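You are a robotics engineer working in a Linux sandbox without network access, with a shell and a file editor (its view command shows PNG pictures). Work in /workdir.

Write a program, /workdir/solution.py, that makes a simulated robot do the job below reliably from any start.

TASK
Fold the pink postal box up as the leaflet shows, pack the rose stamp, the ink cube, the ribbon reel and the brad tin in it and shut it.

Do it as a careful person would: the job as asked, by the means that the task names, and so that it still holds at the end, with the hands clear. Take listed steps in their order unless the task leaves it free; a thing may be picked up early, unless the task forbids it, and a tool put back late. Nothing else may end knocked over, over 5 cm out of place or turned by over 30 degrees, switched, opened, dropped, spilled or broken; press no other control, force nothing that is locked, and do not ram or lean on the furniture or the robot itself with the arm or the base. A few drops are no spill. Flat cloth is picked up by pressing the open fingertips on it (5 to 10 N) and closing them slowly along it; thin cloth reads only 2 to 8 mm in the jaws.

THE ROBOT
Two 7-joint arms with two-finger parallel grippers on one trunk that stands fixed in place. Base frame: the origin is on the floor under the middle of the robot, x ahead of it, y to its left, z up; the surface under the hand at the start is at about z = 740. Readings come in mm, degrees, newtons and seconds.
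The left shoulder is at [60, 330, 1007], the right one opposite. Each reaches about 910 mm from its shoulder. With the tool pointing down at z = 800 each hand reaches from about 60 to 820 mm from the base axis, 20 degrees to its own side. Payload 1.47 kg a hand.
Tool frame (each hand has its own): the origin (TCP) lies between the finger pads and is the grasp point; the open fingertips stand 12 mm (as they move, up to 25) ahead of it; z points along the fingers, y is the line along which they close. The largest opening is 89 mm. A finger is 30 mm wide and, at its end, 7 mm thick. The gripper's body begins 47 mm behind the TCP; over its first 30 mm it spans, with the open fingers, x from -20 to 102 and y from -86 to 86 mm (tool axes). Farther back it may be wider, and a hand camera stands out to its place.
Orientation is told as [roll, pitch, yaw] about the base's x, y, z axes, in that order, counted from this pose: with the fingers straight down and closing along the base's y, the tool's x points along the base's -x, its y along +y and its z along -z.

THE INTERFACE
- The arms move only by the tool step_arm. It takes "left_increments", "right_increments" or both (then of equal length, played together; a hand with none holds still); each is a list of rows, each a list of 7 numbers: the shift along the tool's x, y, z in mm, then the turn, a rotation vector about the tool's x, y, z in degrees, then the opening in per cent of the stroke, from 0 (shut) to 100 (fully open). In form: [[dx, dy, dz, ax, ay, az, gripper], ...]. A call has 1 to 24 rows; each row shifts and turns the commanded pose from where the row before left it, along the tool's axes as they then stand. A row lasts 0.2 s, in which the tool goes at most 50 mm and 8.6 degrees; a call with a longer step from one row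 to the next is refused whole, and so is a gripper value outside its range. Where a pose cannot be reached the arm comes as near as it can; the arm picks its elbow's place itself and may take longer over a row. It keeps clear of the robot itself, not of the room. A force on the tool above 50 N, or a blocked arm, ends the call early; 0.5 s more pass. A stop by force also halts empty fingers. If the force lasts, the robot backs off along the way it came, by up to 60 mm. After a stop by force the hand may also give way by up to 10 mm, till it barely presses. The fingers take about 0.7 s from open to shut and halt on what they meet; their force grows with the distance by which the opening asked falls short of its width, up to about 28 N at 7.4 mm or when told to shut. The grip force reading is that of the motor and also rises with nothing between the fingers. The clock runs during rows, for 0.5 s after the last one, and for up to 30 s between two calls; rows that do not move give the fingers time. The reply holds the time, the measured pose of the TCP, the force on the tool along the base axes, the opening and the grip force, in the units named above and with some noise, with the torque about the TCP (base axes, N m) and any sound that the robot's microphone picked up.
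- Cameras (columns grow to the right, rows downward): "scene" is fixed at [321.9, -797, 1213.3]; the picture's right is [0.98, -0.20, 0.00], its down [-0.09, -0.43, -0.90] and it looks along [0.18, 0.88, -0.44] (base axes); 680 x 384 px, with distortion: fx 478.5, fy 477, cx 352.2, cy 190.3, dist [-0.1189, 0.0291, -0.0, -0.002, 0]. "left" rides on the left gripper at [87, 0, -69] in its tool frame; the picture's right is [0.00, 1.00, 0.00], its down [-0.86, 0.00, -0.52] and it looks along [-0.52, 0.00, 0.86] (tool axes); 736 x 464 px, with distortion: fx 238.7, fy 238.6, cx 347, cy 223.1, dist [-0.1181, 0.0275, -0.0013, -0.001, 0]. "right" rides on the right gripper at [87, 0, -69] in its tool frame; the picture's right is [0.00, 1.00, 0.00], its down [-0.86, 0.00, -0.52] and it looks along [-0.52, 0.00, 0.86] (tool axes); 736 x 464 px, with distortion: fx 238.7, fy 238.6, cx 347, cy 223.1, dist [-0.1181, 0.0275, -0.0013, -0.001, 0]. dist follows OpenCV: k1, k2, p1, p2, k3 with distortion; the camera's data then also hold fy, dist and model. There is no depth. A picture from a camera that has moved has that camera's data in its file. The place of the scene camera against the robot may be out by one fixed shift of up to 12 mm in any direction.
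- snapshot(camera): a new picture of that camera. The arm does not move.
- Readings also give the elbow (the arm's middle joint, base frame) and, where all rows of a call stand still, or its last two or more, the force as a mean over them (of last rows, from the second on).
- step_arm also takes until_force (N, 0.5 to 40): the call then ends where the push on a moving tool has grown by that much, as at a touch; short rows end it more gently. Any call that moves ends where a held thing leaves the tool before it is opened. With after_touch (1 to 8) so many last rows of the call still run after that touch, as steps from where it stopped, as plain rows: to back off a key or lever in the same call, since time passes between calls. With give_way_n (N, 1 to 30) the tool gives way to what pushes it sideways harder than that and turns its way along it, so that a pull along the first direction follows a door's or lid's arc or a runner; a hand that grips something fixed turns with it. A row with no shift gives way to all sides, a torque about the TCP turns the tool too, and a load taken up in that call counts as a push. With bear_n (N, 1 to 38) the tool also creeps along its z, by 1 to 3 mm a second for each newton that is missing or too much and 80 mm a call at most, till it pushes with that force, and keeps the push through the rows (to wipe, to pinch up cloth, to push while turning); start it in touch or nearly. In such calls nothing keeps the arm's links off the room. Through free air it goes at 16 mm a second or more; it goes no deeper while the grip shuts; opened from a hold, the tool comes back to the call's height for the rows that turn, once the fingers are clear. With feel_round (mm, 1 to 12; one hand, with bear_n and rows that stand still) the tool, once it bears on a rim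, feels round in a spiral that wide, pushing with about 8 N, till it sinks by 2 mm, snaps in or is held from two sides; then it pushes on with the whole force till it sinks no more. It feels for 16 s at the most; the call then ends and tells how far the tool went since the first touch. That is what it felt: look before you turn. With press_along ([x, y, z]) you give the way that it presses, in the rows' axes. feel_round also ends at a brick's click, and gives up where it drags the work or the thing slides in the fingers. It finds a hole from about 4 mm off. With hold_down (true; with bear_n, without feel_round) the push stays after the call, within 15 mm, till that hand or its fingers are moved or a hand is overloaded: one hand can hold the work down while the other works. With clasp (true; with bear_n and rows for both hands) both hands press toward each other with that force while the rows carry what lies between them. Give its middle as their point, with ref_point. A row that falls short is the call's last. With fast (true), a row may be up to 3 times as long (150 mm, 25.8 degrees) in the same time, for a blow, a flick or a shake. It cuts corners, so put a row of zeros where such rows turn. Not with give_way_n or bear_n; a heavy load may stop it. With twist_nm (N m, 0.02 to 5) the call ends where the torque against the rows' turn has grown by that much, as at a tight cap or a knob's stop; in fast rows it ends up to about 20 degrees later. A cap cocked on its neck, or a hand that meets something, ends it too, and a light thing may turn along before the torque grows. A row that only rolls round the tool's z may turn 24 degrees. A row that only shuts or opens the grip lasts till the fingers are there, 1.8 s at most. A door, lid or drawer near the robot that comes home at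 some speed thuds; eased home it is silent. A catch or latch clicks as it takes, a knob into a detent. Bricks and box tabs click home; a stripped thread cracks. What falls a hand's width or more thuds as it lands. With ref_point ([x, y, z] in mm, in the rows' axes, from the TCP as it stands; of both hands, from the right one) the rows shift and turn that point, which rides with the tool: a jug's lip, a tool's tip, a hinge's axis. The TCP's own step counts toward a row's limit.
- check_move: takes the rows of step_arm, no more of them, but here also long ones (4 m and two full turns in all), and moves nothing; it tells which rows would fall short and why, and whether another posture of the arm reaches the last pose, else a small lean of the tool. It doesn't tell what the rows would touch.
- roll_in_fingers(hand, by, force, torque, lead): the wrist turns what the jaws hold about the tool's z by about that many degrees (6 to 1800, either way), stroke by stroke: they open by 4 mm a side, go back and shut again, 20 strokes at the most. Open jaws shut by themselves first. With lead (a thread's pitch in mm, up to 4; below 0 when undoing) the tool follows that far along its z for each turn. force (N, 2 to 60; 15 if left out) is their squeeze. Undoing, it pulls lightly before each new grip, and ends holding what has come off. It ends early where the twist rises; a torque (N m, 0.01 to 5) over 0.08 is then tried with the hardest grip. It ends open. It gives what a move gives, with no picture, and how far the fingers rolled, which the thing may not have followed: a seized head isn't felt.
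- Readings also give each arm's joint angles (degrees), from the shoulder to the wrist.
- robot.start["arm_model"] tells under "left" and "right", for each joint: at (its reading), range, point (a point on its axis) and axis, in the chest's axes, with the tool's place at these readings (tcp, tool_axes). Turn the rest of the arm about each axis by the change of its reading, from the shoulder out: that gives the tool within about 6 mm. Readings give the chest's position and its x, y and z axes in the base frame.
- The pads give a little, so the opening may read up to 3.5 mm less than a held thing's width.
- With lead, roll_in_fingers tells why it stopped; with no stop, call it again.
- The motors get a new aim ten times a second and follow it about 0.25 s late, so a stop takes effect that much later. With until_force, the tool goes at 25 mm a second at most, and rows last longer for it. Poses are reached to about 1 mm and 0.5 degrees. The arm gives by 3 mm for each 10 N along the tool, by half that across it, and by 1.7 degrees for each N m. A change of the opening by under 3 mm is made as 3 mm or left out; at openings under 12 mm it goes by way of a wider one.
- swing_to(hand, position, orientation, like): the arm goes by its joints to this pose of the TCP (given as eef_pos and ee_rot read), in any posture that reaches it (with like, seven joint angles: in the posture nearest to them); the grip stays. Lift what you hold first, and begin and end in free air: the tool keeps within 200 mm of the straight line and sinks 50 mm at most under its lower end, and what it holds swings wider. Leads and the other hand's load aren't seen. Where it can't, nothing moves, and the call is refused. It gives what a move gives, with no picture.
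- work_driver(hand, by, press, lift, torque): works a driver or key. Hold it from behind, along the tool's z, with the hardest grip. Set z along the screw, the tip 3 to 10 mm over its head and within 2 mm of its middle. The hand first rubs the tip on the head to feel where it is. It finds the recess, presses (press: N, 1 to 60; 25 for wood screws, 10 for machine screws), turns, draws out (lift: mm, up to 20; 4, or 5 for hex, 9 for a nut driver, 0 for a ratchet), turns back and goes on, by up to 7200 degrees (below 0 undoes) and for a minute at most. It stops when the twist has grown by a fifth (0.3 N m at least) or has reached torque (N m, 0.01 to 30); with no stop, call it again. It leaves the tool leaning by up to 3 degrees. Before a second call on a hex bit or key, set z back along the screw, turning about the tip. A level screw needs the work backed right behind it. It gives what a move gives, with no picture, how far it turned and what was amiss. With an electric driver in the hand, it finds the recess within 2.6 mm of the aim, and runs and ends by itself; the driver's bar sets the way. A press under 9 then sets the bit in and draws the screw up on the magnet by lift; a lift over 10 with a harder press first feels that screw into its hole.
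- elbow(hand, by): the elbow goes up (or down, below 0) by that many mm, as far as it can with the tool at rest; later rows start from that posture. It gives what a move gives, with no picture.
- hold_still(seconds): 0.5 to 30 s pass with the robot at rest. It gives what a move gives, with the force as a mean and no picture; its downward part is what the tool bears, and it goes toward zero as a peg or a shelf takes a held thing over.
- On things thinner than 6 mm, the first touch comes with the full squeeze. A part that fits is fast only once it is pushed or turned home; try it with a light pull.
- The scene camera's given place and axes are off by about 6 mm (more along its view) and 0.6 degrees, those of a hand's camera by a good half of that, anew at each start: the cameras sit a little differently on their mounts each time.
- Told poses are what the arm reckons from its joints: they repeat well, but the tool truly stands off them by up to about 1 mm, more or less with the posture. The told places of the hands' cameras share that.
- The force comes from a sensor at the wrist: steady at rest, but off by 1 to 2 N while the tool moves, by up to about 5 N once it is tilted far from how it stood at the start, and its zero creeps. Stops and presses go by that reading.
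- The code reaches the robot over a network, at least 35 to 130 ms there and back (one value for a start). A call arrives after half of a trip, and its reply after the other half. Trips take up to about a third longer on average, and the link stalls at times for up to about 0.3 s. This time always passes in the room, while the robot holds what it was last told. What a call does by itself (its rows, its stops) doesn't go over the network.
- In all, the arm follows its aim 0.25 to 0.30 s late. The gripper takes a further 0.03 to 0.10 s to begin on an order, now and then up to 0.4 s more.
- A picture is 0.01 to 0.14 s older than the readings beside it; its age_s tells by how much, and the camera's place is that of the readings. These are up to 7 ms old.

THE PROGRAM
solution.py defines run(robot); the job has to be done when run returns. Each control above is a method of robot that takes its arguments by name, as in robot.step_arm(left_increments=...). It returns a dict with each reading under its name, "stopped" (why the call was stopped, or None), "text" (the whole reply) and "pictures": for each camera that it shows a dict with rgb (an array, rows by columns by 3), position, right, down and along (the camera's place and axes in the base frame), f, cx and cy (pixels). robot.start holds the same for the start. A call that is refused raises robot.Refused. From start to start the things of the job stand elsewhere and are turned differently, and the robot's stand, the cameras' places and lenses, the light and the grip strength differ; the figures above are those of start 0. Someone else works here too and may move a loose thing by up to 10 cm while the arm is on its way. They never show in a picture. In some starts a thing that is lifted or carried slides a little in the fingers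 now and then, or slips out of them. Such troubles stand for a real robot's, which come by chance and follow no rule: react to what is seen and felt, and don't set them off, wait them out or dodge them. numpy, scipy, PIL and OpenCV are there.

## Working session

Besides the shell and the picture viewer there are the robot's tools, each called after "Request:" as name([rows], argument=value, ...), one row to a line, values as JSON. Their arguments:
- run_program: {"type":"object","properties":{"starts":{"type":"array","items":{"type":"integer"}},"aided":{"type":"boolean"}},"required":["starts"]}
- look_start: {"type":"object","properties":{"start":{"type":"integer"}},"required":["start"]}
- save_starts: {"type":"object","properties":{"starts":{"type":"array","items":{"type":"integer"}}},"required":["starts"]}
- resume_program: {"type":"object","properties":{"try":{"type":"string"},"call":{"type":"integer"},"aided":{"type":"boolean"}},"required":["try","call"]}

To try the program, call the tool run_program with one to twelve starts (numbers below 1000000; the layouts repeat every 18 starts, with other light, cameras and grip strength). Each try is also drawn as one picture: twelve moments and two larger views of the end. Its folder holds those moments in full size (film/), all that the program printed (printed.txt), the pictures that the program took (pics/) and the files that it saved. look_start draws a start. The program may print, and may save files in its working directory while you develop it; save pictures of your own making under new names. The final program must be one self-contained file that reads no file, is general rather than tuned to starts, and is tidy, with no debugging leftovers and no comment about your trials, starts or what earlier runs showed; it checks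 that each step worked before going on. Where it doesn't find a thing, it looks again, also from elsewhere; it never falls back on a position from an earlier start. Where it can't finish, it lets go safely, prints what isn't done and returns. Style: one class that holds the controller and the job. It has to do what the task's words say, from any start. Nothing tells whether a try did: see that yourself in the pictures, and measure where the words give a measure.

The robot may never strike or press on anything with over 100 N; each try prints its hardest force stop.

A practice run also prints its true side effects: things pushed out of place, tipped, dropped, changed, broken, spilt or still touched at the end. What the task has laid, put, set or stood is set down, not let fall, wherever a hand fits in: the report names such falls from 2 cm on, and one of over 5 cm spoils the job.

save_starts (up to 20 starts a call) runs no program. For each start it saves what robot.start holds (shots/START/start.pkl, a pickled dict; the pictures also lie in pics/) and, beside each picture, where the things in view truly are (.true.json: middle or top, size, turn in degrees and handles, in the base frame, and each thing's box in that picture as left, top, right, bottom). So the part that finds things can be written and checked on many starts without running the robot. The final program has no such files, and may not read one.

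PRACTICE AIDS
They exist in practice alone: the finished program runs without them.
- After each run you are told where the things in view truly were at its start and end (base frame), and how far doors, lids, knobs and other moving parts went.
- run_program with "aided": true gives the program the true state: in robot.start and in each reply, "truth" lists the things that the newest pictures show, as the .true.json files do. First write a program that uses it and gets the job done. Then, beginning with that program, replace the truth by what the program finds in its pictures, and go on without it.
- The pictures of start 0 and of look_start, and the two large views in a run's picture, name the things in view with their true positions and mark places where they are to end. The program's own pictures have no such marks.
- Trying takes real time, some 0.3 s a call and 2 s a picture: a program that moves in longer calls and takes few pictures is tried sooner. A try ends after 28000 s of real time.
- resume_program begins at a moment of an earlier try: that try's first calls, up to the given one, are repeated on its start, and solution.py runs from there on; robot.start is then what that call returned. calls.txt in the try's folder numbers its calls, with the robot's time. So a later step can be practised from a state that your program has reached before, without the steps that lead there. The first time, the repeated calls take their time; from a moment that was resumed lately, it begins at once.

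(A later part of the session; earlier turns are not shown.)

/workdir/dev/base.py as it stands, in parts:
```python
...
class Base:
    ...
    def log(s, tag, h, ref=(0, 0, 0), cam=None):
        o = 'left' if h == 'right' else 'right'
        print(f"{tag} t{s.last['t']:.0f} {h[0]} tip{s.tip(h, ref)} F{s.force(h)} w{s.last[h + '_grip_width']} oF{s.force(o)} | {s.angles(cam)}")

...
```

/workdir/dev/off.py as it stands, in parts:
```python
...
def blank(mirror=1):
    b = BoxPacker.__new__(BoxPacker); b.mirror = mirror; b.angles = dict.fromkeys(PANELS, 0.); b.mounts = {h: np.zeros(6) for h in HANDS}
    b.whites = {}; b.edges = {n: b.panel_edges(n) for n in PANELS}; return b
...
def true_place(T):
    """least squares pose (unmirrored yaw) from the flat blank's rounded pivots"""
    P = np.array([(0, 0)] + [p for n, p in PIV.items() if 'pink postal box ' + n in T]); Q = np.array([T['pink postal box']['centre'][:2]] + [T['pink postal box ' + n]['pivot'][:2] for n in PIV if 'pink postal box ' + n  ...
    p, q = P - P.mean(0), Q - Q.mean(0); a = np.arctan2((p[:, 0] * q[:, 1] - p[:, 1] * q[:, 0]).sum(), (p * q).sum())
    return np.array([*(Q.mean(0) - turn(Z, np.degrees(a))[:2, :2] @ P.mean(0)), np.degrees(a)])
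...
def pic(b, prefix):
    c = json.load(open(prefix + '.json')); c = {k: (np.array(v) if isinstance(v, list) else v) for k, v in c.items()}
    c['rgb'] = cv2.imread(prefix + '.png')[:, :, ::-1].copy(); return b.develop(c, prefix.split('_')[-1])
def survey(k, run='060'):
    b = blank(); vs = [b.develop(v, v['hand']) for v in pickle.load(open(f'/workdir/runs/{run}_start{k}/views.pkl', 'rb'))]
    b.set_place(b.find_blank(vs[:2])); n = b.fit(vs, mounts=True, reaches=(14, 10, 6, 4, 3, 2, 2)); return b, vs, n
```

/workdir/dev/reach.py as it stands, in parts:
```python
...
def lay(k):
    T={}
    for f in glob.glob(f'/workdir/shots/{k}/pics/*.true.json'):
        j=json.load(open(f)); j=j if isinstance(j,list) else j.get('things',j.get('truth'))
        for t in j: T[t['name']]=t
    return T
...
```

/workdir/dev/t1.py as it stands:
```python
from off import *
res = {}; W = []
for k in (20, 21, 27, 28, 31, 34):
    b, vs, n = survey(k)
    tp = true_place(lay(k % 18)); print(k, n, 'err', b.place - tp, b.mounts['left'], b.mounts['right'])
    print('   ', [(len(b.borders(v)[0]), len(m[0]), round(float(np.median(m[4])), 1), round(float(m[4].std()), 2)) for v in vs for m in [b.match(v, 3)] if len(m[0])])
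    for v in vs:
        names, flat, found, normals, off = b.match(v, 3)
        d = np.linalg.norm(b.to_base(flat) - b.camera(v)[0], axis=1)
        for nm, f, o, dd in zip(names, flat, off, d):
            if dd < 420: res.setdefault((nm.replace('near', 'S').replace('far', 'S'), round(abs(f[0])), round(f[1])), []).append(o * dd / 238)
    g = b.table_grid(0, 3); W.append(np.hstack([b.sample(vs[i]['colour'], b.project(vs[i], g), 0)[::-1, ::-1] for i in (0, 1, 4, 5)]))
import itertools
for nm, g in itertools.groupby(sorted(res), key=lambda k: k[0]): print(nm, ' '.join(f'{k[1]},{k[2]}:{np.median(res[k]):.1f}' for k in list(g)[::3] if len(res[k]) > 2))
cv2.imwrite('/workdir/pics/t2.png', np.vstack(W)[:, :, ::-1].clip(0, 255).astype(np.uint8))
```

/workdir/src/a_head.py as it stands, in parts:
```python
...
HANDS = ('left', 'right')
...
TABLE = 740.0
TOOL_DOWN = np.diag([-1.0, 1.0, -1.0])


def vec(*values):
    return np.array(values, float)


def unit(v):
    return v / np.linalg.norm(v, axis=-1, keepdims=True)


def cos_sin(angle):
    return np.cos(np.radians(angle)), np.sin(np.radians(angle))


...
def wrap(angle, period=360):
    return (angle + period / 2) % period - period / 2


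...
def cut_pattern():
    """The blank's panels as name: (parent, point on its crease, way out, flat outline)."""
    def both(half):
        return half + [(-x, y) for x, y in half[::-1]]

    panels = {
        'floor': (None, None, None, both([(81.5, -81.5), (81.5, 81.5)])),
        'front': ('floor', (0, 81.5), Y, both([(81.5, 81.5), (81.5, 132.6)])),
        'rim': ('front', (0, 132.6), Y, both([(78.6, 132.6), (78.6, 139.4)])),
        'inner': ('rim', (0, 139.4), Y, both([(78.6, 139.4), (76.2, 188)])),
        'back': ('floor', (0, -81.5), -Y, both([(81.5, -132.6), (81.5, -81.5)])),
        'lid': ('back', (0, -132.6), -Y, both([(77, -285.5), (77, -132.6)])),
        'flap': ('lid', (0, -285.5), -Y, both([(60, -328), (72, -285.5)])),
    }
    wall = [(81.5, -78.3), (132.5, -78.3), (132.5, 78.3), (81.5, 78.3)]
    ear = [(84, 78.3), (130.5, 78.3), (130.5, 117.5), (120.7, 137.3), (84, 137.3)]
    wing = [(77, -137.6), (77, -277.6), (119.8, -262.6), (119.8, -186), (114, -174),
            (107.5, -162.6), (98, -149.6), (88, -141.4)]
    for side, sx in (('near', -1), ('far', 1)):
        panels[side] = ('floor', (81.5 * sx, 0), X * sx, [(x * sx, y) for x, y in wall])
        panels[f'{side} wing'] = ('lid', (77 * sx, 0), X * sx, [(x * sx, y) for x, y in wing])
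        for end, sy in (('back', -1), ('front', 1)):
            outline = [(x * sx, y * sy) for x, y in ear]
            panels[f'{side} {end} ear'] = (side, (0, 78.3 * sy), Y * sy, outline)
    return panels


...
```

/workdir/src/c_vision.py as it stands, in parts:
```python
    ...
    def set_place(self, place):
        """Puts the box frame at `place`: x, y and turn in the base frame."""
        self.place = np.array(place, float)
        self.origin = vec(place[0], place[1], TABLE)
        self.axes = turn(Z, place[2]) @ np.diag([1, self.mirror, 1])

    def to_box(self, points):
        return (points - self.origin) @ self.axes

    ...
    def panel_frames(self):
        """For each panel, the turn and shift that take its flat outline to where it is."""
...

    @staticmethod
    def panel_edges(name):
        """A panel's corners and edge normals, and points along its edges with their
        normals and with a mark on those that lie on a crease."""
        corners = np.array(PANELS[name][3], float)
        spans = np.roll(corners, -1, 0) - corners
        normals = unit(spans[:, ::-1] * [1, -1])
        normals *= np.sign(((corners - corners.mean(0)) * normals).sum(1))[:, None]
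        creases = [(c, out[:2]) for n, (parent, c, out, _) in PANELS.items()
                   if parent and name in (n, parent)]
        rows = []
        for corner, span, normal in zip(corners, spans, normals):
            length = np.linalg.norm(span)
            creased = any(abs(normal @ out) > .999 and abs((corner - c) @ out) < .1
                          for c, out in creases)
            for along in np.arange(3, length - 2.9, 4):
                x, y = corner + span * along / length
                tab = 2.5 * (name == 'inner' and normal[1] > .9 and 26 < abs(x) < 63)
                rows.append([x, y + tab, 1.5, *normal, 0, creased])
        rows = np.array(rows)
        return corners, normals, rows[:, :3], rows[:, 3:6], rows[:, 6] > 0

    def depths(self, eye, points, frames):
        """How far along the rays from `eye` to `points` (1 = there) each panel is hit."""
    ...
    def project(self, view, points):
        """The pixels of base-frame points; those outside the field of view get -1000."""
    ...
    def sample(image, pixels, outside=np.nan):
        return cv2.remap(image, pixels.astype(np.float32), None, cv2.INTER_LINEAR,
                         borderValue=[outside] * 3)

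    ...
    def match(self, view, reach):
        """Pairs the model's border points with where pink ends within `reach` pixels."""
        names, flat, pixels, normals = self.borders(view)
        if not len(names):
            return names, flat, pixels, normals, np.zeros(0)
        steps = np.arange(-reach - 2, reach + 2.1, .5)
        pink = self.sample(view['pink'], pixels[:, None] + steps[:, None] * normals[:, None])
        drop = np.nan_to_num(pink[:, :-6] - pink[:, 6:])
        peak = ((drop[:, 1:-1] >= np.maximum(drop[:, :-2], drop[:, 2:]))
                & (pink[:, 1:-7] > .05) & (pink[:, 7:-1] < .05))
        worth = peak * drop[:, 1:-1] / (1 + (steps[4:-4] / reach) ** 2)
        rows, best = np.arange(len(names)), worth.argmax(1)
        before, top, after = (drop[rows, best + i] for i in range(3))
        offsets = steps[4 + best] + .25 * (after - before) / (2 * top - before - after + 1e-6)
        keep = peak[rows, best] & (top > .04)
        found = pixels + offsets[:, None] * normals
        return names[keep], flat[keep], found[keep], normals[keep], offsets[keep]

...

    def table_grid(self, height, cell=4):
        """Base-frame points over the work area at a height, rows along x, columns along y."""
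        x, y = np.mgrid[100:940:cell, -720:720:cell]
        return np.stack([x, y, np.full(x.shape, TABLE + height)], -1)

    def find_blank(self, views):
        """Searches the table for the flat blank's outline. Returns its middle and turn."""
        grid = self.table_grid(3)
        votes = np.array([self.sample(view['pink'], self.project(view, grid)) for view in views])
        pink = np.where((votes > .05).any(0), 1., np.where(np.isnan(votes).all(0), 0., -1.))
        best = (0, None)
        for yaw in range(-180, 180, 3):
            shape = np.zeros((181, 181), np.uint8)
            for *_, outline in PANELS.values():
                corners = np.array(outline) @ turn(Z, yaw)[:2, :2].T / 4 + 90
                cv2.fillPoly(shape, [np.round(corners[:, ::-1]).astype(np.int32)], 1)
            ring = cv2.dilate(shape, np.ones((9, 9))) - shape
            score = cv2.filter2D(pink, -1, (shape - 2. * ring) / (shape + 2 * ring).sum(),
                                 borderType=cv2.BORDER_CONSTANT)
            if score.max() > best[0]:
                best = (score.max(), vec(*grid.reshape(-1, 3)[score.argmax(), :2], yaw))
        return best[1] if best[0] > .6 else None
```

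View /workdir/pics/t2.png

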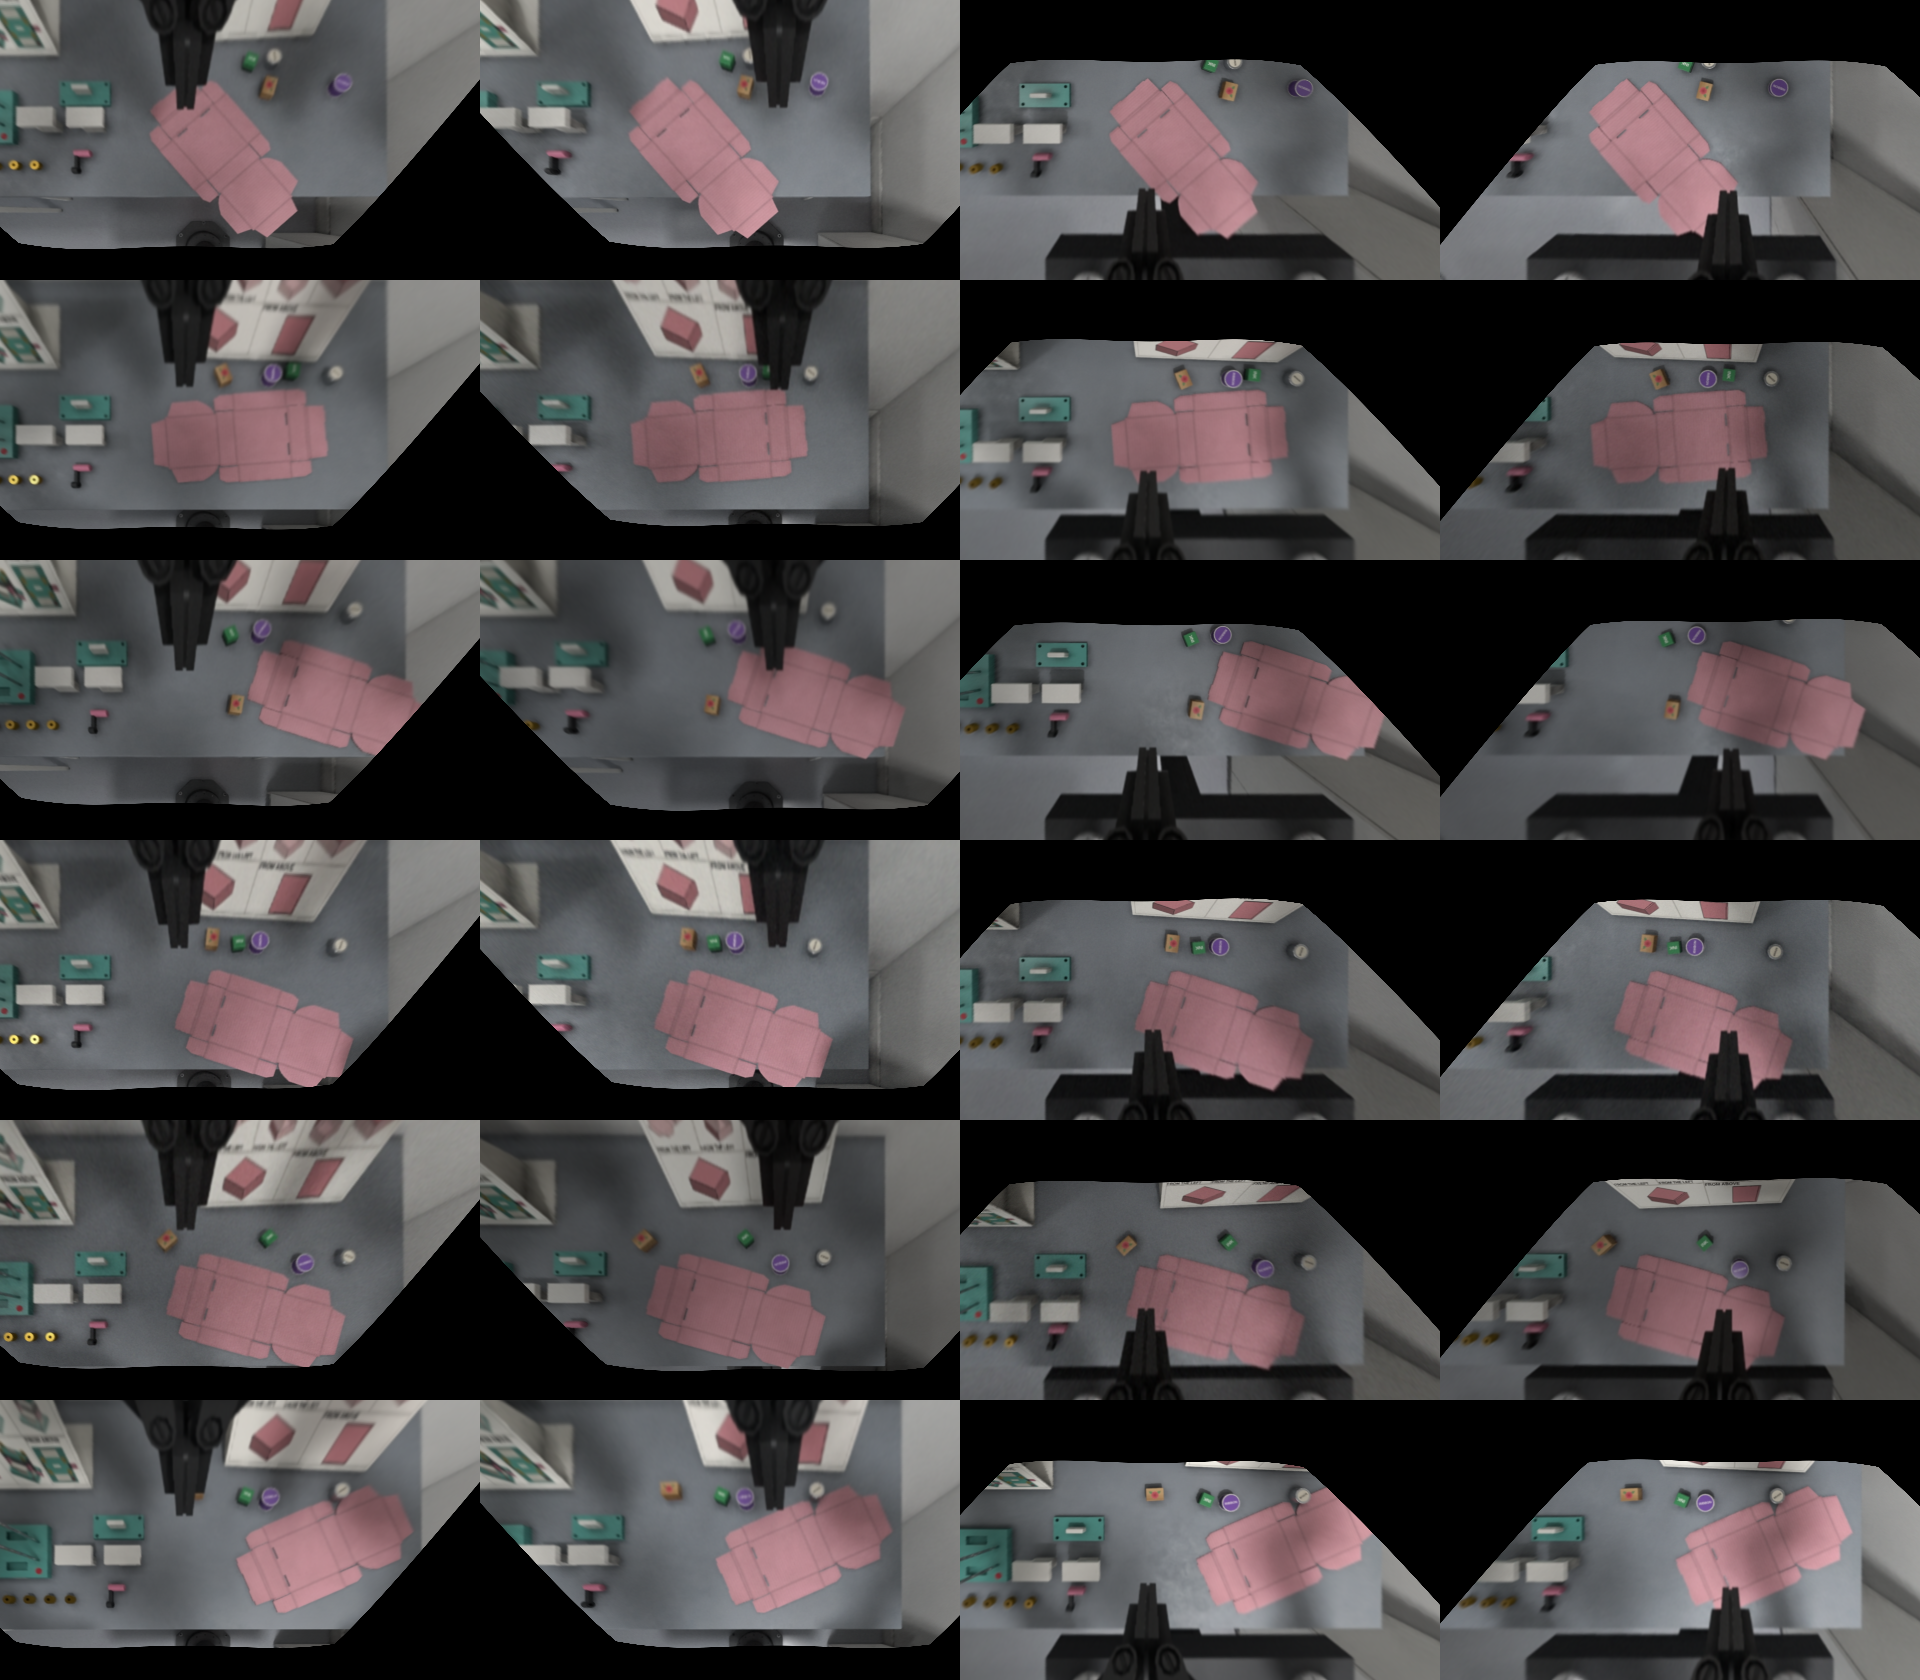

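```bash
cd /workdir/dev; cat > t2.py <<'E'
from off import *
for k in range(18):
    T = lay(k); b = blank(); b.set_place(true_place(T))
    g = lambda n, key='pivot': b.to_box(np.array(T['pink postal box ' + n][key]))[:2].round(0) if 'pink postal box ' + n in T else None
    print(k, T['pink postal box']['size'], T['pink postal box']['foot_top_z'], [T[n]['size'] for n in ('rose stamp', 'ink cube', 'ribbon reel', 'brad tin') if n in T] if k < 3 else '', *[g(n) for n in ('left side', 'front wall', 'inner wall', 'lid', 'lid flap', 'left lid wing')], g('lid flap', 'centre'), g('inner wall', 'centre'))
for k in (28, 31):
    b, vs, n = survey(k)
    for v in vs:
        names, flat, found, normals, off = b.match(v, 4)
        print(k, v['hand'][0], round(v['age_s'], 2), ' '.join(f"{''.join(w[:2] for w in nm.split())}:{np.median(off[names == nm]):.1f}/{off[names == nm].std():.1f}" for nm in PANELS if (names == nm).sum() > 8))
E
python3 t2.py
```

```text
0 [163.0, 163.0, 3.0] [740.0, 743.0] [[50.0, 36.0, 21.0], [35.0, 35.0, 21.0], [50.0, 50.0, 20.0], [44.0, 44.0, 20.0]] None None [ -0. 139.] [  -0. -133.] None [  77. -210.] None [  0. 165.]
1 [163.0, 163.0, 3.0] [740.0, 743.0] [[50.0, 36.0, 21.0], [35.0, 35.0, 21.0], [50.0, 50.0, 20.0], [44.0, 44.0, 20.0]] None [-0. 82.] [  0. 140.] [  -0. -132.] [   0. -285.] None [   1. -306.] [ -0. 165.]
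2 [163.0, 163.0, 3.0] [740.0, 743.0] [[50.0, 36.0, 21.0], [35.0, 35.0, 21.0], [50.0, 50.0, 20.0], [44.0, 44.0, 20.0]] None [-0. 81.] None [   0. -133.] [  -0. -286.] [  77. -210.] [  -0. -307.] None
3 [163.0, 163.0, 3.0] [740.0, 743.0]  None None [  0. 139.] [   0. -132.] [  -0. -286.] [  77. -209.] [   0. -307.] [ -0. 164.]
4 [163.0, 163.0, 3.0] [740.0, 743.0]  [81.  0.] [ 0. 81.] [ -0. 139.] None [  -0. -286.] [  77. -209.] [   0. -307.] [  1. 165.]
5 [163.0, 163.0, 3.0] [740.0, 743.0]  None [-0. 82.] [  0. 140.] [   0. -133.] [   0. -286.] [  77. -210.] [   0. -307.] [  0. 165.]
6 [163.0, 163.0, 3.0] [740.0, 743.0]  None [-0. 82.] [  0. 139.] [  -0. -133.] [  -0. -285.] None [  -0. -307.] [  0. 165.]
7 [163.0, 163.0, 3.0] [740.0, 743.0]  None [ 0. 82.] [  0. 139.] [  -0. -133.] None [  76. -210.] None [  1. 165.]
8 [163.0, 163.0, 3.0] [740.0, 743.0]  [81.  0.] [ 0. 82.] [ -0. 140.] [  -0. -132.] [  -0. -286.] None [  -0. -307.] [ -0. 165.]
9 [163.0, 163.0, 3.0] [740.0, 743.0]  None [-0. 81.] [  0. 139.] [  -0. -133.] None None None [  0. 164.]
10 [163.0, 163.0, 3.0] [740.0, 743.0]  [82.  0.] [ 0. 82.] [ -0. 140.] None None [  77. -209.] None [ -0. 165.]
11 [163.0, 163.0, 3.0] [740.0, 743.0]  None [ 0. 81.] [ -0. 139.] [   0. -133.] [  -0. -285.] [  77. -210.] [  -0. -306.] [ -0. 165.]
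12 [163.0, 163.0, 3.0] [740.0, 743.0]  None [-0. 81.] [  0. 139.] [   0. -133.] None None None [  0. 164.]
13 [163.0, 163.0, 3.0] [740.0, 743.0]  [82.  0.] [ 0. 81.] [ -0. 139.] [   0. -132.] [  -0. -286.] [  77. -210.] [   0. -307.] [ -0. 164.]
14 [163.0, 163.0, 3.0] [740.0, 743.0]  [81.  0.] None [ -0. 139.] [  -0. -132.] None [  76. -209.] None [  0. 164.]
15 [163.0, 163.0, 3.0] [740.0, 743.0]  [82.  0.] [ 0. 82.] [ -0. 139.] None [   0. -286.] None [   0. -307.] [ -0. 165.]
16 [163.0, 163.0, 3.0] [740.0, 743.0]  [81. -0.] [ 0. 82.] None [   0. -133.] None [  77. -210.] None None
17 [163.0, 163.0, 3.0] [740.0, 743.0]  None [-0. 82.] [  0. 140.] [   0. -133.] [  -0. -286.] [  77. -209.] [   0. -306.] [  0. 165.]
28 l 0.04 in:0.4/0.3 fl:0.1/0.5 ne:-0.1/0.4 newi:1.5/0.4 nebaea:0.4/0.5 nefrea:0.4/0.5 fa:0.1/0.1 fawi:0.3/0.1 fabaea:0.1/0.3 fafrea:0.2/0.3
28 r 0.05 in:-0.1/0.2 fl:0.4/0.3 ne:-0.2/0.3 newi:1.3/0.7 nebaea:1.2/0.6 nefrea:-0.2/0.2 fa:0.0/0.1 fawi:0.1/0.3 fabaea:0.1/0.2 fafrea:0.0/0.1
28 l 0.03 in:0.7/0.6 ne:0.1/0.6 nefrea:0.5/0.6 fafrea:0.2/0.9
28 r 0.02 fl:0.5/0.2 newi:2.3/1.4 nebaea:1.8/0.9 fa:0.2/0.2 fawi:0.0/0.4 fabaea:0.4/0.3
28 l 0.05 in:0.5/0.5 fl:0.1/0.9 ne:0.2/1.2 newi:2.7/0.5 nebaea:2.4/1.2 fa:0.1/0.1 fawi:0.4/0.3 fabaea:-0.2/0.4 fafrea:0.4/0.3
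28 r 0.03 in:0.1/0.3 fl:0.4/1.1 ne:0.2/1.1 newi:2.8/1.3 nebaea:2.6/0.6 nefrea:0.1/0.3 fa:0.4/0.1 fawi:0.4/0.3 fabaea:0.2/0.3 fafrea:0.3/0.3
28 l 0.05 in:-0.0/0.3 fl:0.2/0.9 ne:-0.2/1.1 newi:2.5/0.6 nebaea:2.4/1.1 nefrea:0.1/0.4 fa:-0.2/0.2 fawi:0.1/0.4 fabaea:-0.3/0.2 fafrea:-0.1/0.4
28 r 0.05 in:-0.5/0.6 fl:0.3/1.2 ne:0.1/1.1 newi:2.8/0.6 nefrea:0.0/0.2 fa:-0.1/0.1 fawi:-0.1/0.3 fabaea:-0.2/0.3 fafrea:-0.6/0.5
31 l 0.04 in:0.7/0.4 fl:-0.2/0.3 ne:0.3/0.1 newi:0.3/0.4 nebaea:-0.3/0.4 nefrea:0.9/0.4 fa:0.1/0.2 fawi:0.3/0.3 fabaea:0.0/0.3 fafrea:0.4/0.4
31 r 0.03 in:-0.4/0.4 fl:1.8/0.5 ne:0.0/0.1 newi:0.4/1.3 nebaea:0.5/0.6 nefrea:-0.0/0.1 fa:0.2/0.1 fawi:0.1/1.1 fabaea:0.7/0.6 fafrea:-0.1/0.4
31 l 0.02 in:0.8/0.5 ne:0.6/0.1 nefrea:0.9/0.3 fa:-0.2/0.1 fafrea:0.6/0.7
31 r 0.05 fl:1.1/0.4 newi:1.4/1.8 nebaea:0.9/0.3 fa:-0.1/0.2 fawi:-0.4/1.0 fabaea:0.6/0.7
31 l 0.03 in:0.9/0.4 fl:-0.1/0.4 ne:0.2/0.3 newi:0.4/1.3 nebaea:-0.2/0.3 fa:0.3/0.2 fawi:0.9/0.5 fabaea:-0.0/0.6 fafrea:0.7/0.5
31 r 0.05 in:-0.1/0.4 fl:0.4/0.2 ne:-0.1/0.1 newi:0.7/1.2 nebaea:0.0/0.3 nefrea:-0.0/0.2 fa:0.4/0.1 fawi:0.4/0.3 fabaea:0.3/0.2 fafrea:0.3/0.4
31 l 0.05 in:0.7/0.6 fl:-0.2/0.3 ne:0.2/1.2 newi:0.4/1.4 nebaea:-0.1/0.2 nefrea:0.8/0.3 fa:-0.1/0.2 fawi:0.3/0.5 fabaea:-0.5/0.3 fafrea:0.1/0.8
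31 r 0.03 in:-0.3/0.5 fl:0.4/0.2 ne:0.0/0.1 newi:3.1/1.6 nefrea:-0.1/0.1 fa:0.1/0.1 fawi:-0.2/0.6 fabaea:0.2/0.4 fafrea:-0.4/0.4
```

```bash
cd /workdir; python3 - <<'E'
s=open('src/c_vision.py').read()
a=s.index("        steps = np.arange(-reach - 2"); b=s.index("        found = pixels + offsets")
s=s[:a]+'''        steps = np.arange(-reach - 4, reach + 4.1, .5)
        line = pixels[:, None] + steps[:, None] * normals[:, None]
        pink = np.nan_to_num(self.sample(view['pink'], line))
        amount = pink * self.sample(view['colour'], line).sum(2)
        drop = np.nan_to_num(amount[:, 4:-10] - amount[:, 10:-4])
        peak = ((drop[:, 1:-1] >= np.maximum(drop[:, :-2], drop[:, 2:]))
                & (drop[:, 1:-1] > np.maximum(5, .45 * amount[:, 5:-11])) & (pink[:, 4:-12] > .06)
                & (np.minimum(pink[:, 11:-5], pink[:, 15:-1]) < .055))
        worth = peak * drop[:, 1:-1] / (1 + (steps[8:-8] / reach) ** 2)
        rows, best = np.arange(len(names)), worth.argmax(1)
        before, top, after = (drop[rows, best + i] for i in range(3))
        offsets = steps[8 + best] + .25 * (after - before) / (2 * top - before - after + 1e-6)
        keep = peak[rows, best]
'''+s[b:]
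open('src/c_vision.py','w').write(s)
E
cd dev; python3 t1.py
```

```text
20 1956 err [-0.34 -0.29  0.03] [ 3.31 -0.22 -2.33 -0.04  0.19  0.33] [ 0.6   2.33  2.43 -0.23 -0.35 -0.34]
    [(357, 333, 0.1, 0.29), (357, 353, 0.3, 0.69), (203, 203, 0.2, 0.47), (142, 139, 0.3, 0.92), (352, 346, 0.1, 0.42), (352, 304, -0.1, 0.5), (268, 264, 0.0, 0.34), (237, 211, 0.3, 0.6)]
21 2269 err [-0.21 -0.28  0.07] [ 2.41 -1.89 -2.48  0.02  0.26  0.03] [ 2.85  1.9   2.57  0.31 -0.15 -0.07]
    [(354, 352, -0.0, 0.34), (350, 348, -0.0, 0.35), (178, 178, 0.1, 0.4), (166, 166, 0.1, 0.32), (352, 338, 0.2, 0.32), (352, 338, 0.0, 0.31), (302, 301, -0.1, 0.38), (285, 282, -0.1, 0.41)]
27 1859 err [-0.73  0.33 -0.03] [ 3.03  2.7   8.74  0.07  0.3  -0.1 ] [-1.07 -0.16 -5.34  0.07 -0.19  0.36]
    [(279, 273, 0.1, 0.35), (353, 330, 0.1, 0.4), (355, 312, -0.0, 0.33), (292, 291, 0.0, 0.31), (353, 349, -0.1, 0.36), (134, 132, 0.1, 0.38), (203, 201, 0.0, 0.45)]
28 2263 err [ 0.35 -0.25 -0.  ] [-2.69 -1.57 -2.15  0.03 -0.41  0.03] [ 1.2  -1.48  0.28 -0.02 -0.   -0.14]
    [(335, 332, -0.0, 0.35), (342, 342, -0.1, 0.3), (135, 134, 0.1, 0.47), (214, 213, 0.1, 0.45), (348, 312, 0.1, 0.4), (353, 311, 0.2, 0.38), (355, 340, 0.0, 0.38), (360, 329, -0.1, 0.4)]
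31 2112 err [0.13 1.52 0.04] [ 3.69  1.62  0.5  -0.24  0.51  0.34] [ 5.34  0.17 -5.19 -0.36 -0.13 -0.17]
    [(344, 340, 0.1, 0.43), (350, 348, -0.0, 0.58), (145, 144, 0.6, 0.49), (204, 201, 0.3, 0.59), (349, 311, 0.2, 0.54), (352, 312, 0.1, 0.31), (353, 334, 0.1, 0.54), (359, 329, -0.0, 0.45)]
34 1964 err [0.38 0.34 0.18] [ 2.47  4.6  -3.84  0.08  0.15  0.11] [-0.35  0.29 -1.95  0.37  0.57  0.3 ]
    [(338, 329, -0.0, 0.36), (354, 347, 0.0, 0.31), (334, 302, -0.1, 0.44), (295, 283, 0.1, 0.4), (353, 335, 0.0, 0.45), (192, 190, 0.0, 0.32), (233, 225, -0.1, 0.48)]
S 132,-67:-0.1 132,-55:-0.0 132,-43:-0.1 132,-31:0.1 132,-19:-0.0 132,-7:-0.0 132,5:-0.1 132,17:-0.1 132,29:-0.1 132,41:-0.1 132,53:-0.1 132,65:-0.2
S back ear 84,-134:-1.6 98,-137:-0.3 110,-137:-0.4 122,-135:-0.4 127,-124:-0.2 130,-109:0.1 130,-97:0.0 130,-85:0.1
S front ear 84,134:-1.1 98,137:0.8 110,137:0.8 122,135:0.1 127,124:0.2 130,85:-0.1 130,97:-0.0 130,109:0.0
S wing 80,-277:2.2 87,-274:1.6 95,-271:1.3 101,-154:-0.3 106,-267:0.7 111,-168:-0.1 117,-180:-0.2 120,-256:0.2 120,-244:0.4 120,-232:0.2 120,-220:0.2 120,-208:0.2 120,-196:0.3
flap 1,-328:0.7 7,-328:0.8 13,-328:0.8 19,-328:1.0 25,-328:0.6 31,-328:0.9 37,-328:0.7 43,-328:1.0 49,-328:1.2 55,-328:1.0 61,-323:1.2 63,-317:0.8 65,-311:0.8 66,-306:0.6 68,-300:1.0 70,-294:0.6 71,-288:1.4
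front 78,134:0.4
inner 1,188:0.1 7,188:0.1 13,188:0.2 19,188:0.2 25,188:0.6 31,190:0.5 37,190:0.7 43,190:0.7 49,190:0.6 55,190:0.7 61,190:-0.9 67,188:0.2 73,188:0.1 77,162:-0.1 77,169:-0.2 77,174:-0.3 77,181:-0.2 78,146:0.1 78,153:0.1 78,158:-0.0
lid 78,-278:0.8 78,-138:-0.9
rim 79,136:0.0
```

```bash
cd /workdir; python3 - <<'E'
s=open('src/a_head.py').read()
s=s.replace("(130.5, 117.5), (120.7, 137.3), (84, 137.3)","(130.5, 117.5), (120.6, 137.6), (84, 137.6)").replace("both([(60, -328), (72, -285.5)])","both([(61, -328.9), (73, -285.5)])").replace("(77, -277.6), (119.8, -262.6), (119.8, -186)","(77, -280), (120, -262.8), (120, -186)").replace("(76.2, 188)","(76.1, 188.1)")
open('src/a_head.py','w').write(s)
s=open('src/c_vision.py').read().replace("tab = 2.5 * (name == 'inner' and normal[1] > .9 and 26 < abs(x) < 63)","tab = 3 * (name == 'inner' and normal[1] > .9 and 25 < abs(x) < 61)")
open('src/c_vision.py','w').write(s)
E
cd dev; cat > t2.py <<'E'
from off import *
W = []
for k in (20, 27, 31, 34):
    b, vs, n = survey(k); T = lay(k % 18); row = []
    for nm in ('rose stamp', 'ink cube', 'ribbon reel', 'brad tin'):
        c = T[nm]['centre']; x, y = np.mgrid[-50:50:.7, -50:50:.7]; g = np.stack([c[0] - x, c[1] - y, 0 * x + 760], -1)
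        for i in ((0, 1, 4) if c[1] > 0 else (0, 1, 5)): row.append(b.sample(vs[i]['colour'], b.project(vs[i], g), 0))
    W.append(np.hstack(row))
top = np.vstack(W)[:, :, ::-1].clip(0, 255).astype(np.uint8)
ims = [cv2.imread(f'/workdir/runs/058_start17/pics/{n}.png') for n in ('270_right', '280_right')]
low = np.hstack(ims); low = np.pad(low, ((0, 0), (0, top.shape[1] - low.shape[1]), (0, 0)))
cv2.imwrite('/workdir/pics/t2.png', np.vstack([top, low]))
E
python3 t2.py
```

```text
(no output)
```

View /workdir/pics/t2.png

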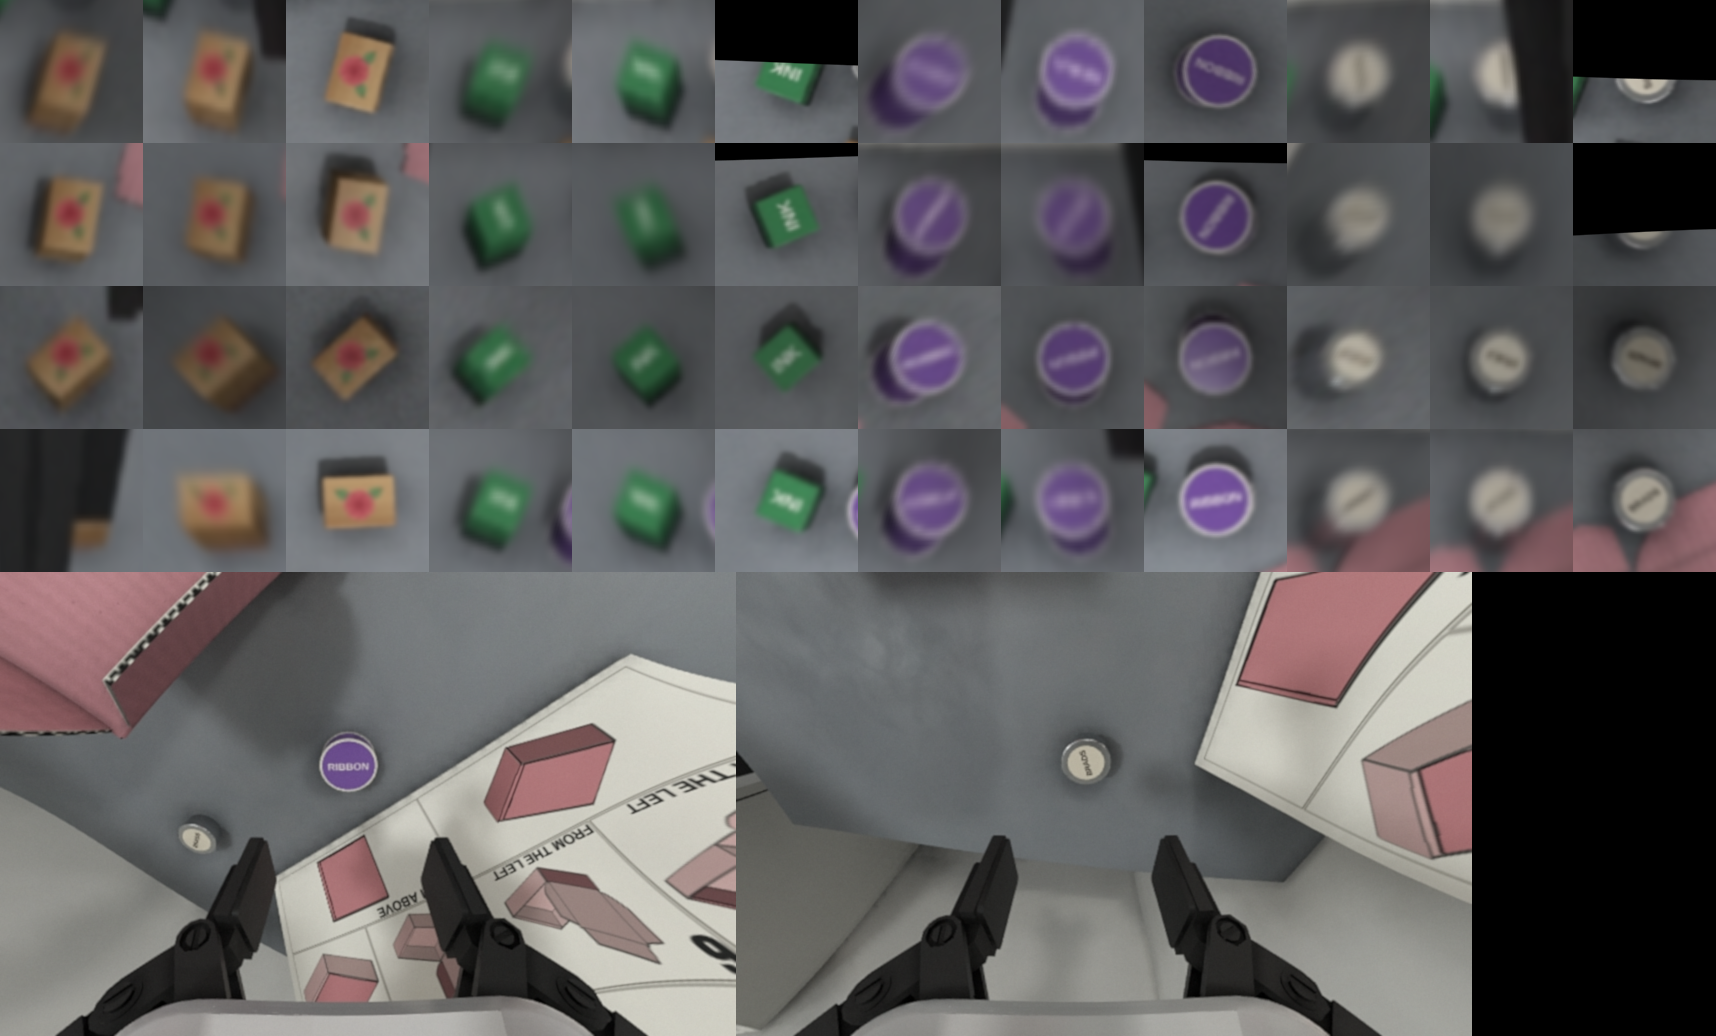

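```bash
cd /workdir; python3 - <<'E'
s=open('src/a_head.py').read()
s=s.replace("TOOL_DOWN = np.diag([-1.0, 1.0, -1.0])\n","""TOOL_DOWN = np.diag([-1.0, 1.0, -1.0])

# Length, width, whether round, and the height and size of the part that is coloured.
THINGS = {
    'rose stamp': (50, 36, False, 17, 1),
    'ink cube': (35, 35, False, 17, 1),
    'ribbon reel': (50, 50, True, 16, .92),
    'brad tin': (44, 44, True, 20, .8),
}
""")
open('src/a_head.py','w').write(s)
s=open('src/c_vision.py').read()
a=s.index("    def table_grid("); b=s.index("    def find_blank(")
s=s[:a]+'''    @staticmethod
    def table_grid(height, cell=4, middle=(520, 0), reach=(420, 720)):
        """Base-frame points at a height over the table, rows along x, columns along y."""
        x, y = np.mgrid[-reach[0]:reach[0]:cell, -reach[1]:reach[1]:cell]
        return np.stack([x + middle[0], y + middle[1], np.full(x.shape, TABLE + height)], -1)

'''+s[b:]
open('src/c_vision.py','w').write(s)
E
cat > src/d_table.py <<'E'

    # ------------------------------------------------------------------ seeing the rest

    @staticmethod
    def likeness(name, colour):
        """How much each pixel has the colour of the named thing, from 0 to 1."""
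        total = colour.sum(2) + 15
        red, green, blue = np.moveaxis(colour, 2, 0) / total
        if name == 'rose stamp':
            margin = np.minimum(red - blue - .1, 2 * (green - blue - .035))
        elif name == 'ink cube':
            margin = green - np.maximum(red, blue) - .035
        elif name == 'ribbon reel':
            margin = np.minimum(blue - green - .08, 2 * (red - green - .015))
        else:
            bright = total / (cv2.blur(total, (81, 81)) + 1) - 1.1
            margin = np.min([bright / 4, 3 * (red - blue), 2 * (.06 - abs(red - green)),
                             2 * (.11 - red + blue)], 0)
        return np.clip(.5 + margin / .05, 0, 1).astype(np.float32)

    def spot(self, name, views, cell=3, **area):
        """Searches the views for a thing. Returns x, y and turn, or None."""
        length, width, is_round, height, part = THINGS[name]
        grid = self.table_grid(height, cell, **area)
        maps = [self.sample(self.likeness(name, view['colour']), self.project(view, grid), 0)
                for view in views]
        x, y = np.mgrid[-14 * 3 // cell:14 * 3 // cell + 1, -14 * 3 // cell:14 * 3 // cell + 1] * cell
        best = (.4, None)
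        for yaw in [0] if is_round else range(0, 180 if length > width else 90, 3 * cell):
            c, s = cos_sin(yaw)
            outside = (np.hypot(x, y) - part * length / 2 if is_round else
                       np.maximum(abs(c * x + s * y) - length / 2, abs(c * y - s * x) - width / 2))
            inside = np.clip(.5 - outside / cell, 0, 1)
            ring = (1 - inside) * (outside < 12)
            kernel = inside / inside.sum() - 1.3 * ring / ring.sum()
            scores = np.sort([cv2.filter2D(image, -1, kernel) for image in maps], 0)[-2:].mean(0)
            if scores.max() > best[0]:
                best = (scores.max(), vec(*grid.reshape(-1, 3)[scores.argmax(), :2], yaw))
        self.score = best[0]
        return best[1]

    def map_table(self, views):
        """Finds the table's near edge and how high other things may stand on it."""
        grid = self.table_grid(0)
        flat = self.to_box(grid)
        blank = np.min(list(self.depths(1000 * Z, flat.reshape(-1, 3), self.panel_frames()).values()), 0)
        known = ndimage.distance_transform_edt(np.isinf(blank).reshape(grid.shape[:2])) * 4 < 14
        for place in self.things.values():
            known |= np.linalg.norm(grid[..., :2] - place[:2], axis=2) < 46
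        about = ~known & (ndimage.distance_transform_edt(~known) < 8)
        marks, steps = [], []
        for view in views:
            pixels = self.project(view, grid)
            clear = pixels[..., 1] < np.minimum(215 + .6 * abs(pixels[..., 0] - view['cx']), 350)
            colour = np.where(clear[..., None], self.sample(view['colour'], pixels), np.nan)
            shade = np.log(colour + 8)
            if np.isfinite(shade[about]).sum() < 300:
                continue
            odd = shade - np.nanmedian(shade[about], 0)
            slope = [np.gradient(shade, axis=axis) for axis in (0, 1)]
            marks.append(np.where(np.isnan(odd).any(2), np.nan,
                                  (np.ptp(odd, axis=2) > .16) | (odd.mean(2) > .36)
                                  | (np.hypot(*slope).max(2) > .09)))
            step = np.nan_to_num(slope[0] * (~known & (abs(grid[..., 1]) < 420))[..., None])
            steps.append(abs(step.clip(-.04, .04).mean(1)).sum(1))
        xs = grid[:, 0, 0]
        edge = np.sort(steps, 0)[:-1].sum(0) * (xs < self.place[0] - 40)
        self.table_edge = xs[edge.argmax()]
        seen = np.isfinite(marks).sum(0)
        clutter = (np.nansum(marks, 0) > .7 * seen) & ~known & (grid[..., 0] > self.table_edge + 12)
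        clutter = ndimage.binary_fill_holes(ndimage.binary_closing(clutter, iterations=2))
        clutter = ndimage.binary_opening(clutter)
        self.heights = clutter * (25 + 1.6 * 4 * ndimage.distance_transform_edt(clutter))
        self.dbg = edge
E
cd dev; cat > t2.py <<'E'
from off import *
import time
W = []
def report(k, b, vs):
    T = lay(k % 18); o = []; b.things = {}
    for nm in THINGS:
        p = b.spot(nm, vs); t = T.get(nm)
        if p is None or t is None: o.append(f'{nm[-4:]} {p}'); continue
        b.things[nm] = p
        o.append(f"{nm[-4:]} {b.score:.2f} {(p[:2] - t['centre'][:2]).round().astype(int)} {0 if THINGS[nm][2] else wrap(p[2] - t['yaw'], 90 if 'ink' in nm else 180):.0f}")
    print(k, ' | '.join(o))
for k in (20, 21, 27, 28, 31, 34):
    b, vs, n = survey(k); t = time.time(); report(k, b, vs); b.map_table(vs); print('  edge', b.table_edge, np.sort(b.dbg)[::-1][[0, 1, 4, 8]] * 100, round(time.time() - t, 1))
    im = b.sample(vs[0]['colour'], b.project(vs[0], b.table_grid(0)), 0); im[..., 0] += (b.heights > 0) * (60 + b.heights); im[(b.table_edge - 100) // 4 if 0 else int((b.table_edge - 100) / 4)] = (0, 255, 0); W.append(im[::-1, ::-1])
cv2.imwrite('/workdir/pics/t2.png', cv2.resize(np.vstack([np.hstack(W[:3]), np.hstack(W[3:])])[:, :, ::-1].clip(0, 255).astype(np.uint8), None, fx=1.5, fy=1.5))
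for k in range(18):
    b = blank(); report(k, b, [pic(b, f'/workdir/shots/{k}/pics/000_{h}') for h in HANDS])
E
python3 t2.py
```

```text
20 tamp 0.63 [ 2 -1] -3 | cube 0.74 [-2  0] 3 | reel 0.71 [ 3 -4] 0 |  tin 0.70 [-2  0] 0
  edge 348.0 [11.36 10.9   9.17  8.64] 2.9
21 tamp 0.66 [1 1] -5 | cube 0.79 [ 1 -1] -2 | reel 0.78 [0 2] 0 |  tin 0.80 [-1  0] 0
  edge 248.0 [15.91 15.87 11.29  8.94] 2.8
27 tamp 0.66 [-1 -1] 0 | cube 0.80 [ 0 -2] 4 | reel 0.74 [ 0 -1] 0 |  tin 0.73 [-1 -1] 0
  edge 348.0 [16.72 15.23 10.51  9.37] 2.8
28 tamp 0.67 [ 1 -1] -2 | cube 0.80 [ 1 -1] 2 | reel 0.81 [2 0] 0 |  tin 0.83 [ 0 -1] 0
  edge 252.0 [12.56 11.39  8.03  6.74] 3.1
31 tamp 0.67 [1 3] 3 | cube 0.84 [ 0 -1] -5 | reel 0.86 [ 0 -2] 0 |  tin 0.77 [0 1] 0
  edge 204.0 [13.24 11.09  9.17  5.62] 3.0
34 tamp 0.65 [-1 -1] -3 | cube 0.80 [1 1] -4 | reel 0.79 [3 0] 0 |  tin 0.77 [1 2] 0
  edge 228.0 [12.52 12.38 11.02  9.24] 3.0
0 tamp 0.43 [-12  -2] 74 | cube 0.54 [-5  1] -6 | reel 0.54 [-3 -1] 0 |  tin 0.47 [-9 10] 0
1 tamp 0.58 [-4 -1] 3 | cube 0.58 [1 6] 6 | reel 0.51 [ 6 -1] 0 |  tin 0.52 [0 3] 0
2 tamp 0.51 [-19   5] -75 | cube 0.55 [-2  0] -6 | reel 0.56 [ 3 -1] 0 |  tin 0.41 [ 19 810] 0
3 tamp 0.55 [ 1 -2] 4 | cube 0.57 [ 4 -1] -2 | reel 0.61 [ 9 -1] 0 |  tin 0.65 [2 0] 0
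4 tamp 0.50 [-10  -3] 3 | cube 0.62 [-7 -1] 8 | reel 0.58 [ 0 -1] 0 |  tin 0.66 [-5  2] 0
5 tamp 0.46 [-2 -3] 18 | cube 0.58 [ 0 -3] 13 | reel 0.56 [ 3 -3] 0 |  tin 0.70 [1 0] 0
6 tamp 0.55 [-10  -9] 81 | cube 0.48 [7 4] 10 | reel 0.57 [10 -2] 0 |  tin 0.70 [3 1] 0
7 tamp 0.50 [ -5 -10] 16 | cube 0.56 [-1 -2] 5 | reel 0.40 [  4 -18] 0 |  tin 0.58 [ 3 -1] 0
8 tamp 0.49 [ -9 -10] -8 | cube 0.65 [-5 -8] -5 | reel 0.59 [-4 -8] 0 |  tin 0.70 [-6 -3] 0
9 tamp 0.62 [-4  5] 0 | cube None | reel 0.62 [3 5] 0 |  tin 0.56 [-4  2] 0
10 tamp None | cube 0.51 [ 1 -1] -16 | reel 0.49 [-1 -3] 0 |  tin 0.52 [-3  2] 0
11 tamp 0.48 [-6  0] -6 | cube 0.52 [1 0] -8 | reel 0.60 [ 2 -3] 0 |  tin 0.51 [-5  8] 0
12 tamp 0.55 [-16  -3] 79 | cube 0.52 [-4  1] 10 | reel 0.51 [7 0] 0 |  tin 0.69 [2 1] 0
13 tamp None | cube 0.54 [ 3 -4] -5 | reel 0.64 [ 3 -2] 0 |  tin 0.60 [3 1] 0
14 tamp 0.57 [-7 -5] -3 | cube 0.61 [-6  0] -9 | reel 0.51 [-3 -6] 0 |  tin 0.71 [-7 -4] 0
15 tamp 0.50 [-20   0] -85 | cube 0.66 [-4  0] 1 | reel 0.66 [-2  0] 0 |  tin 0.59 [-6  5] 0
16 tamp 0.42 [-7 -1] 69 | cube 0.59 [-2  1] -4 | reel 0.53 [3 0] 0 |  tin 0.58 [-5  2] 0
17 tamp 0.47 [0 2] 8 | cube 0.57 [-1  3] 1 | reel 0.62 [5 2] 0 |  tin 0.48 [0 2] 0
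```

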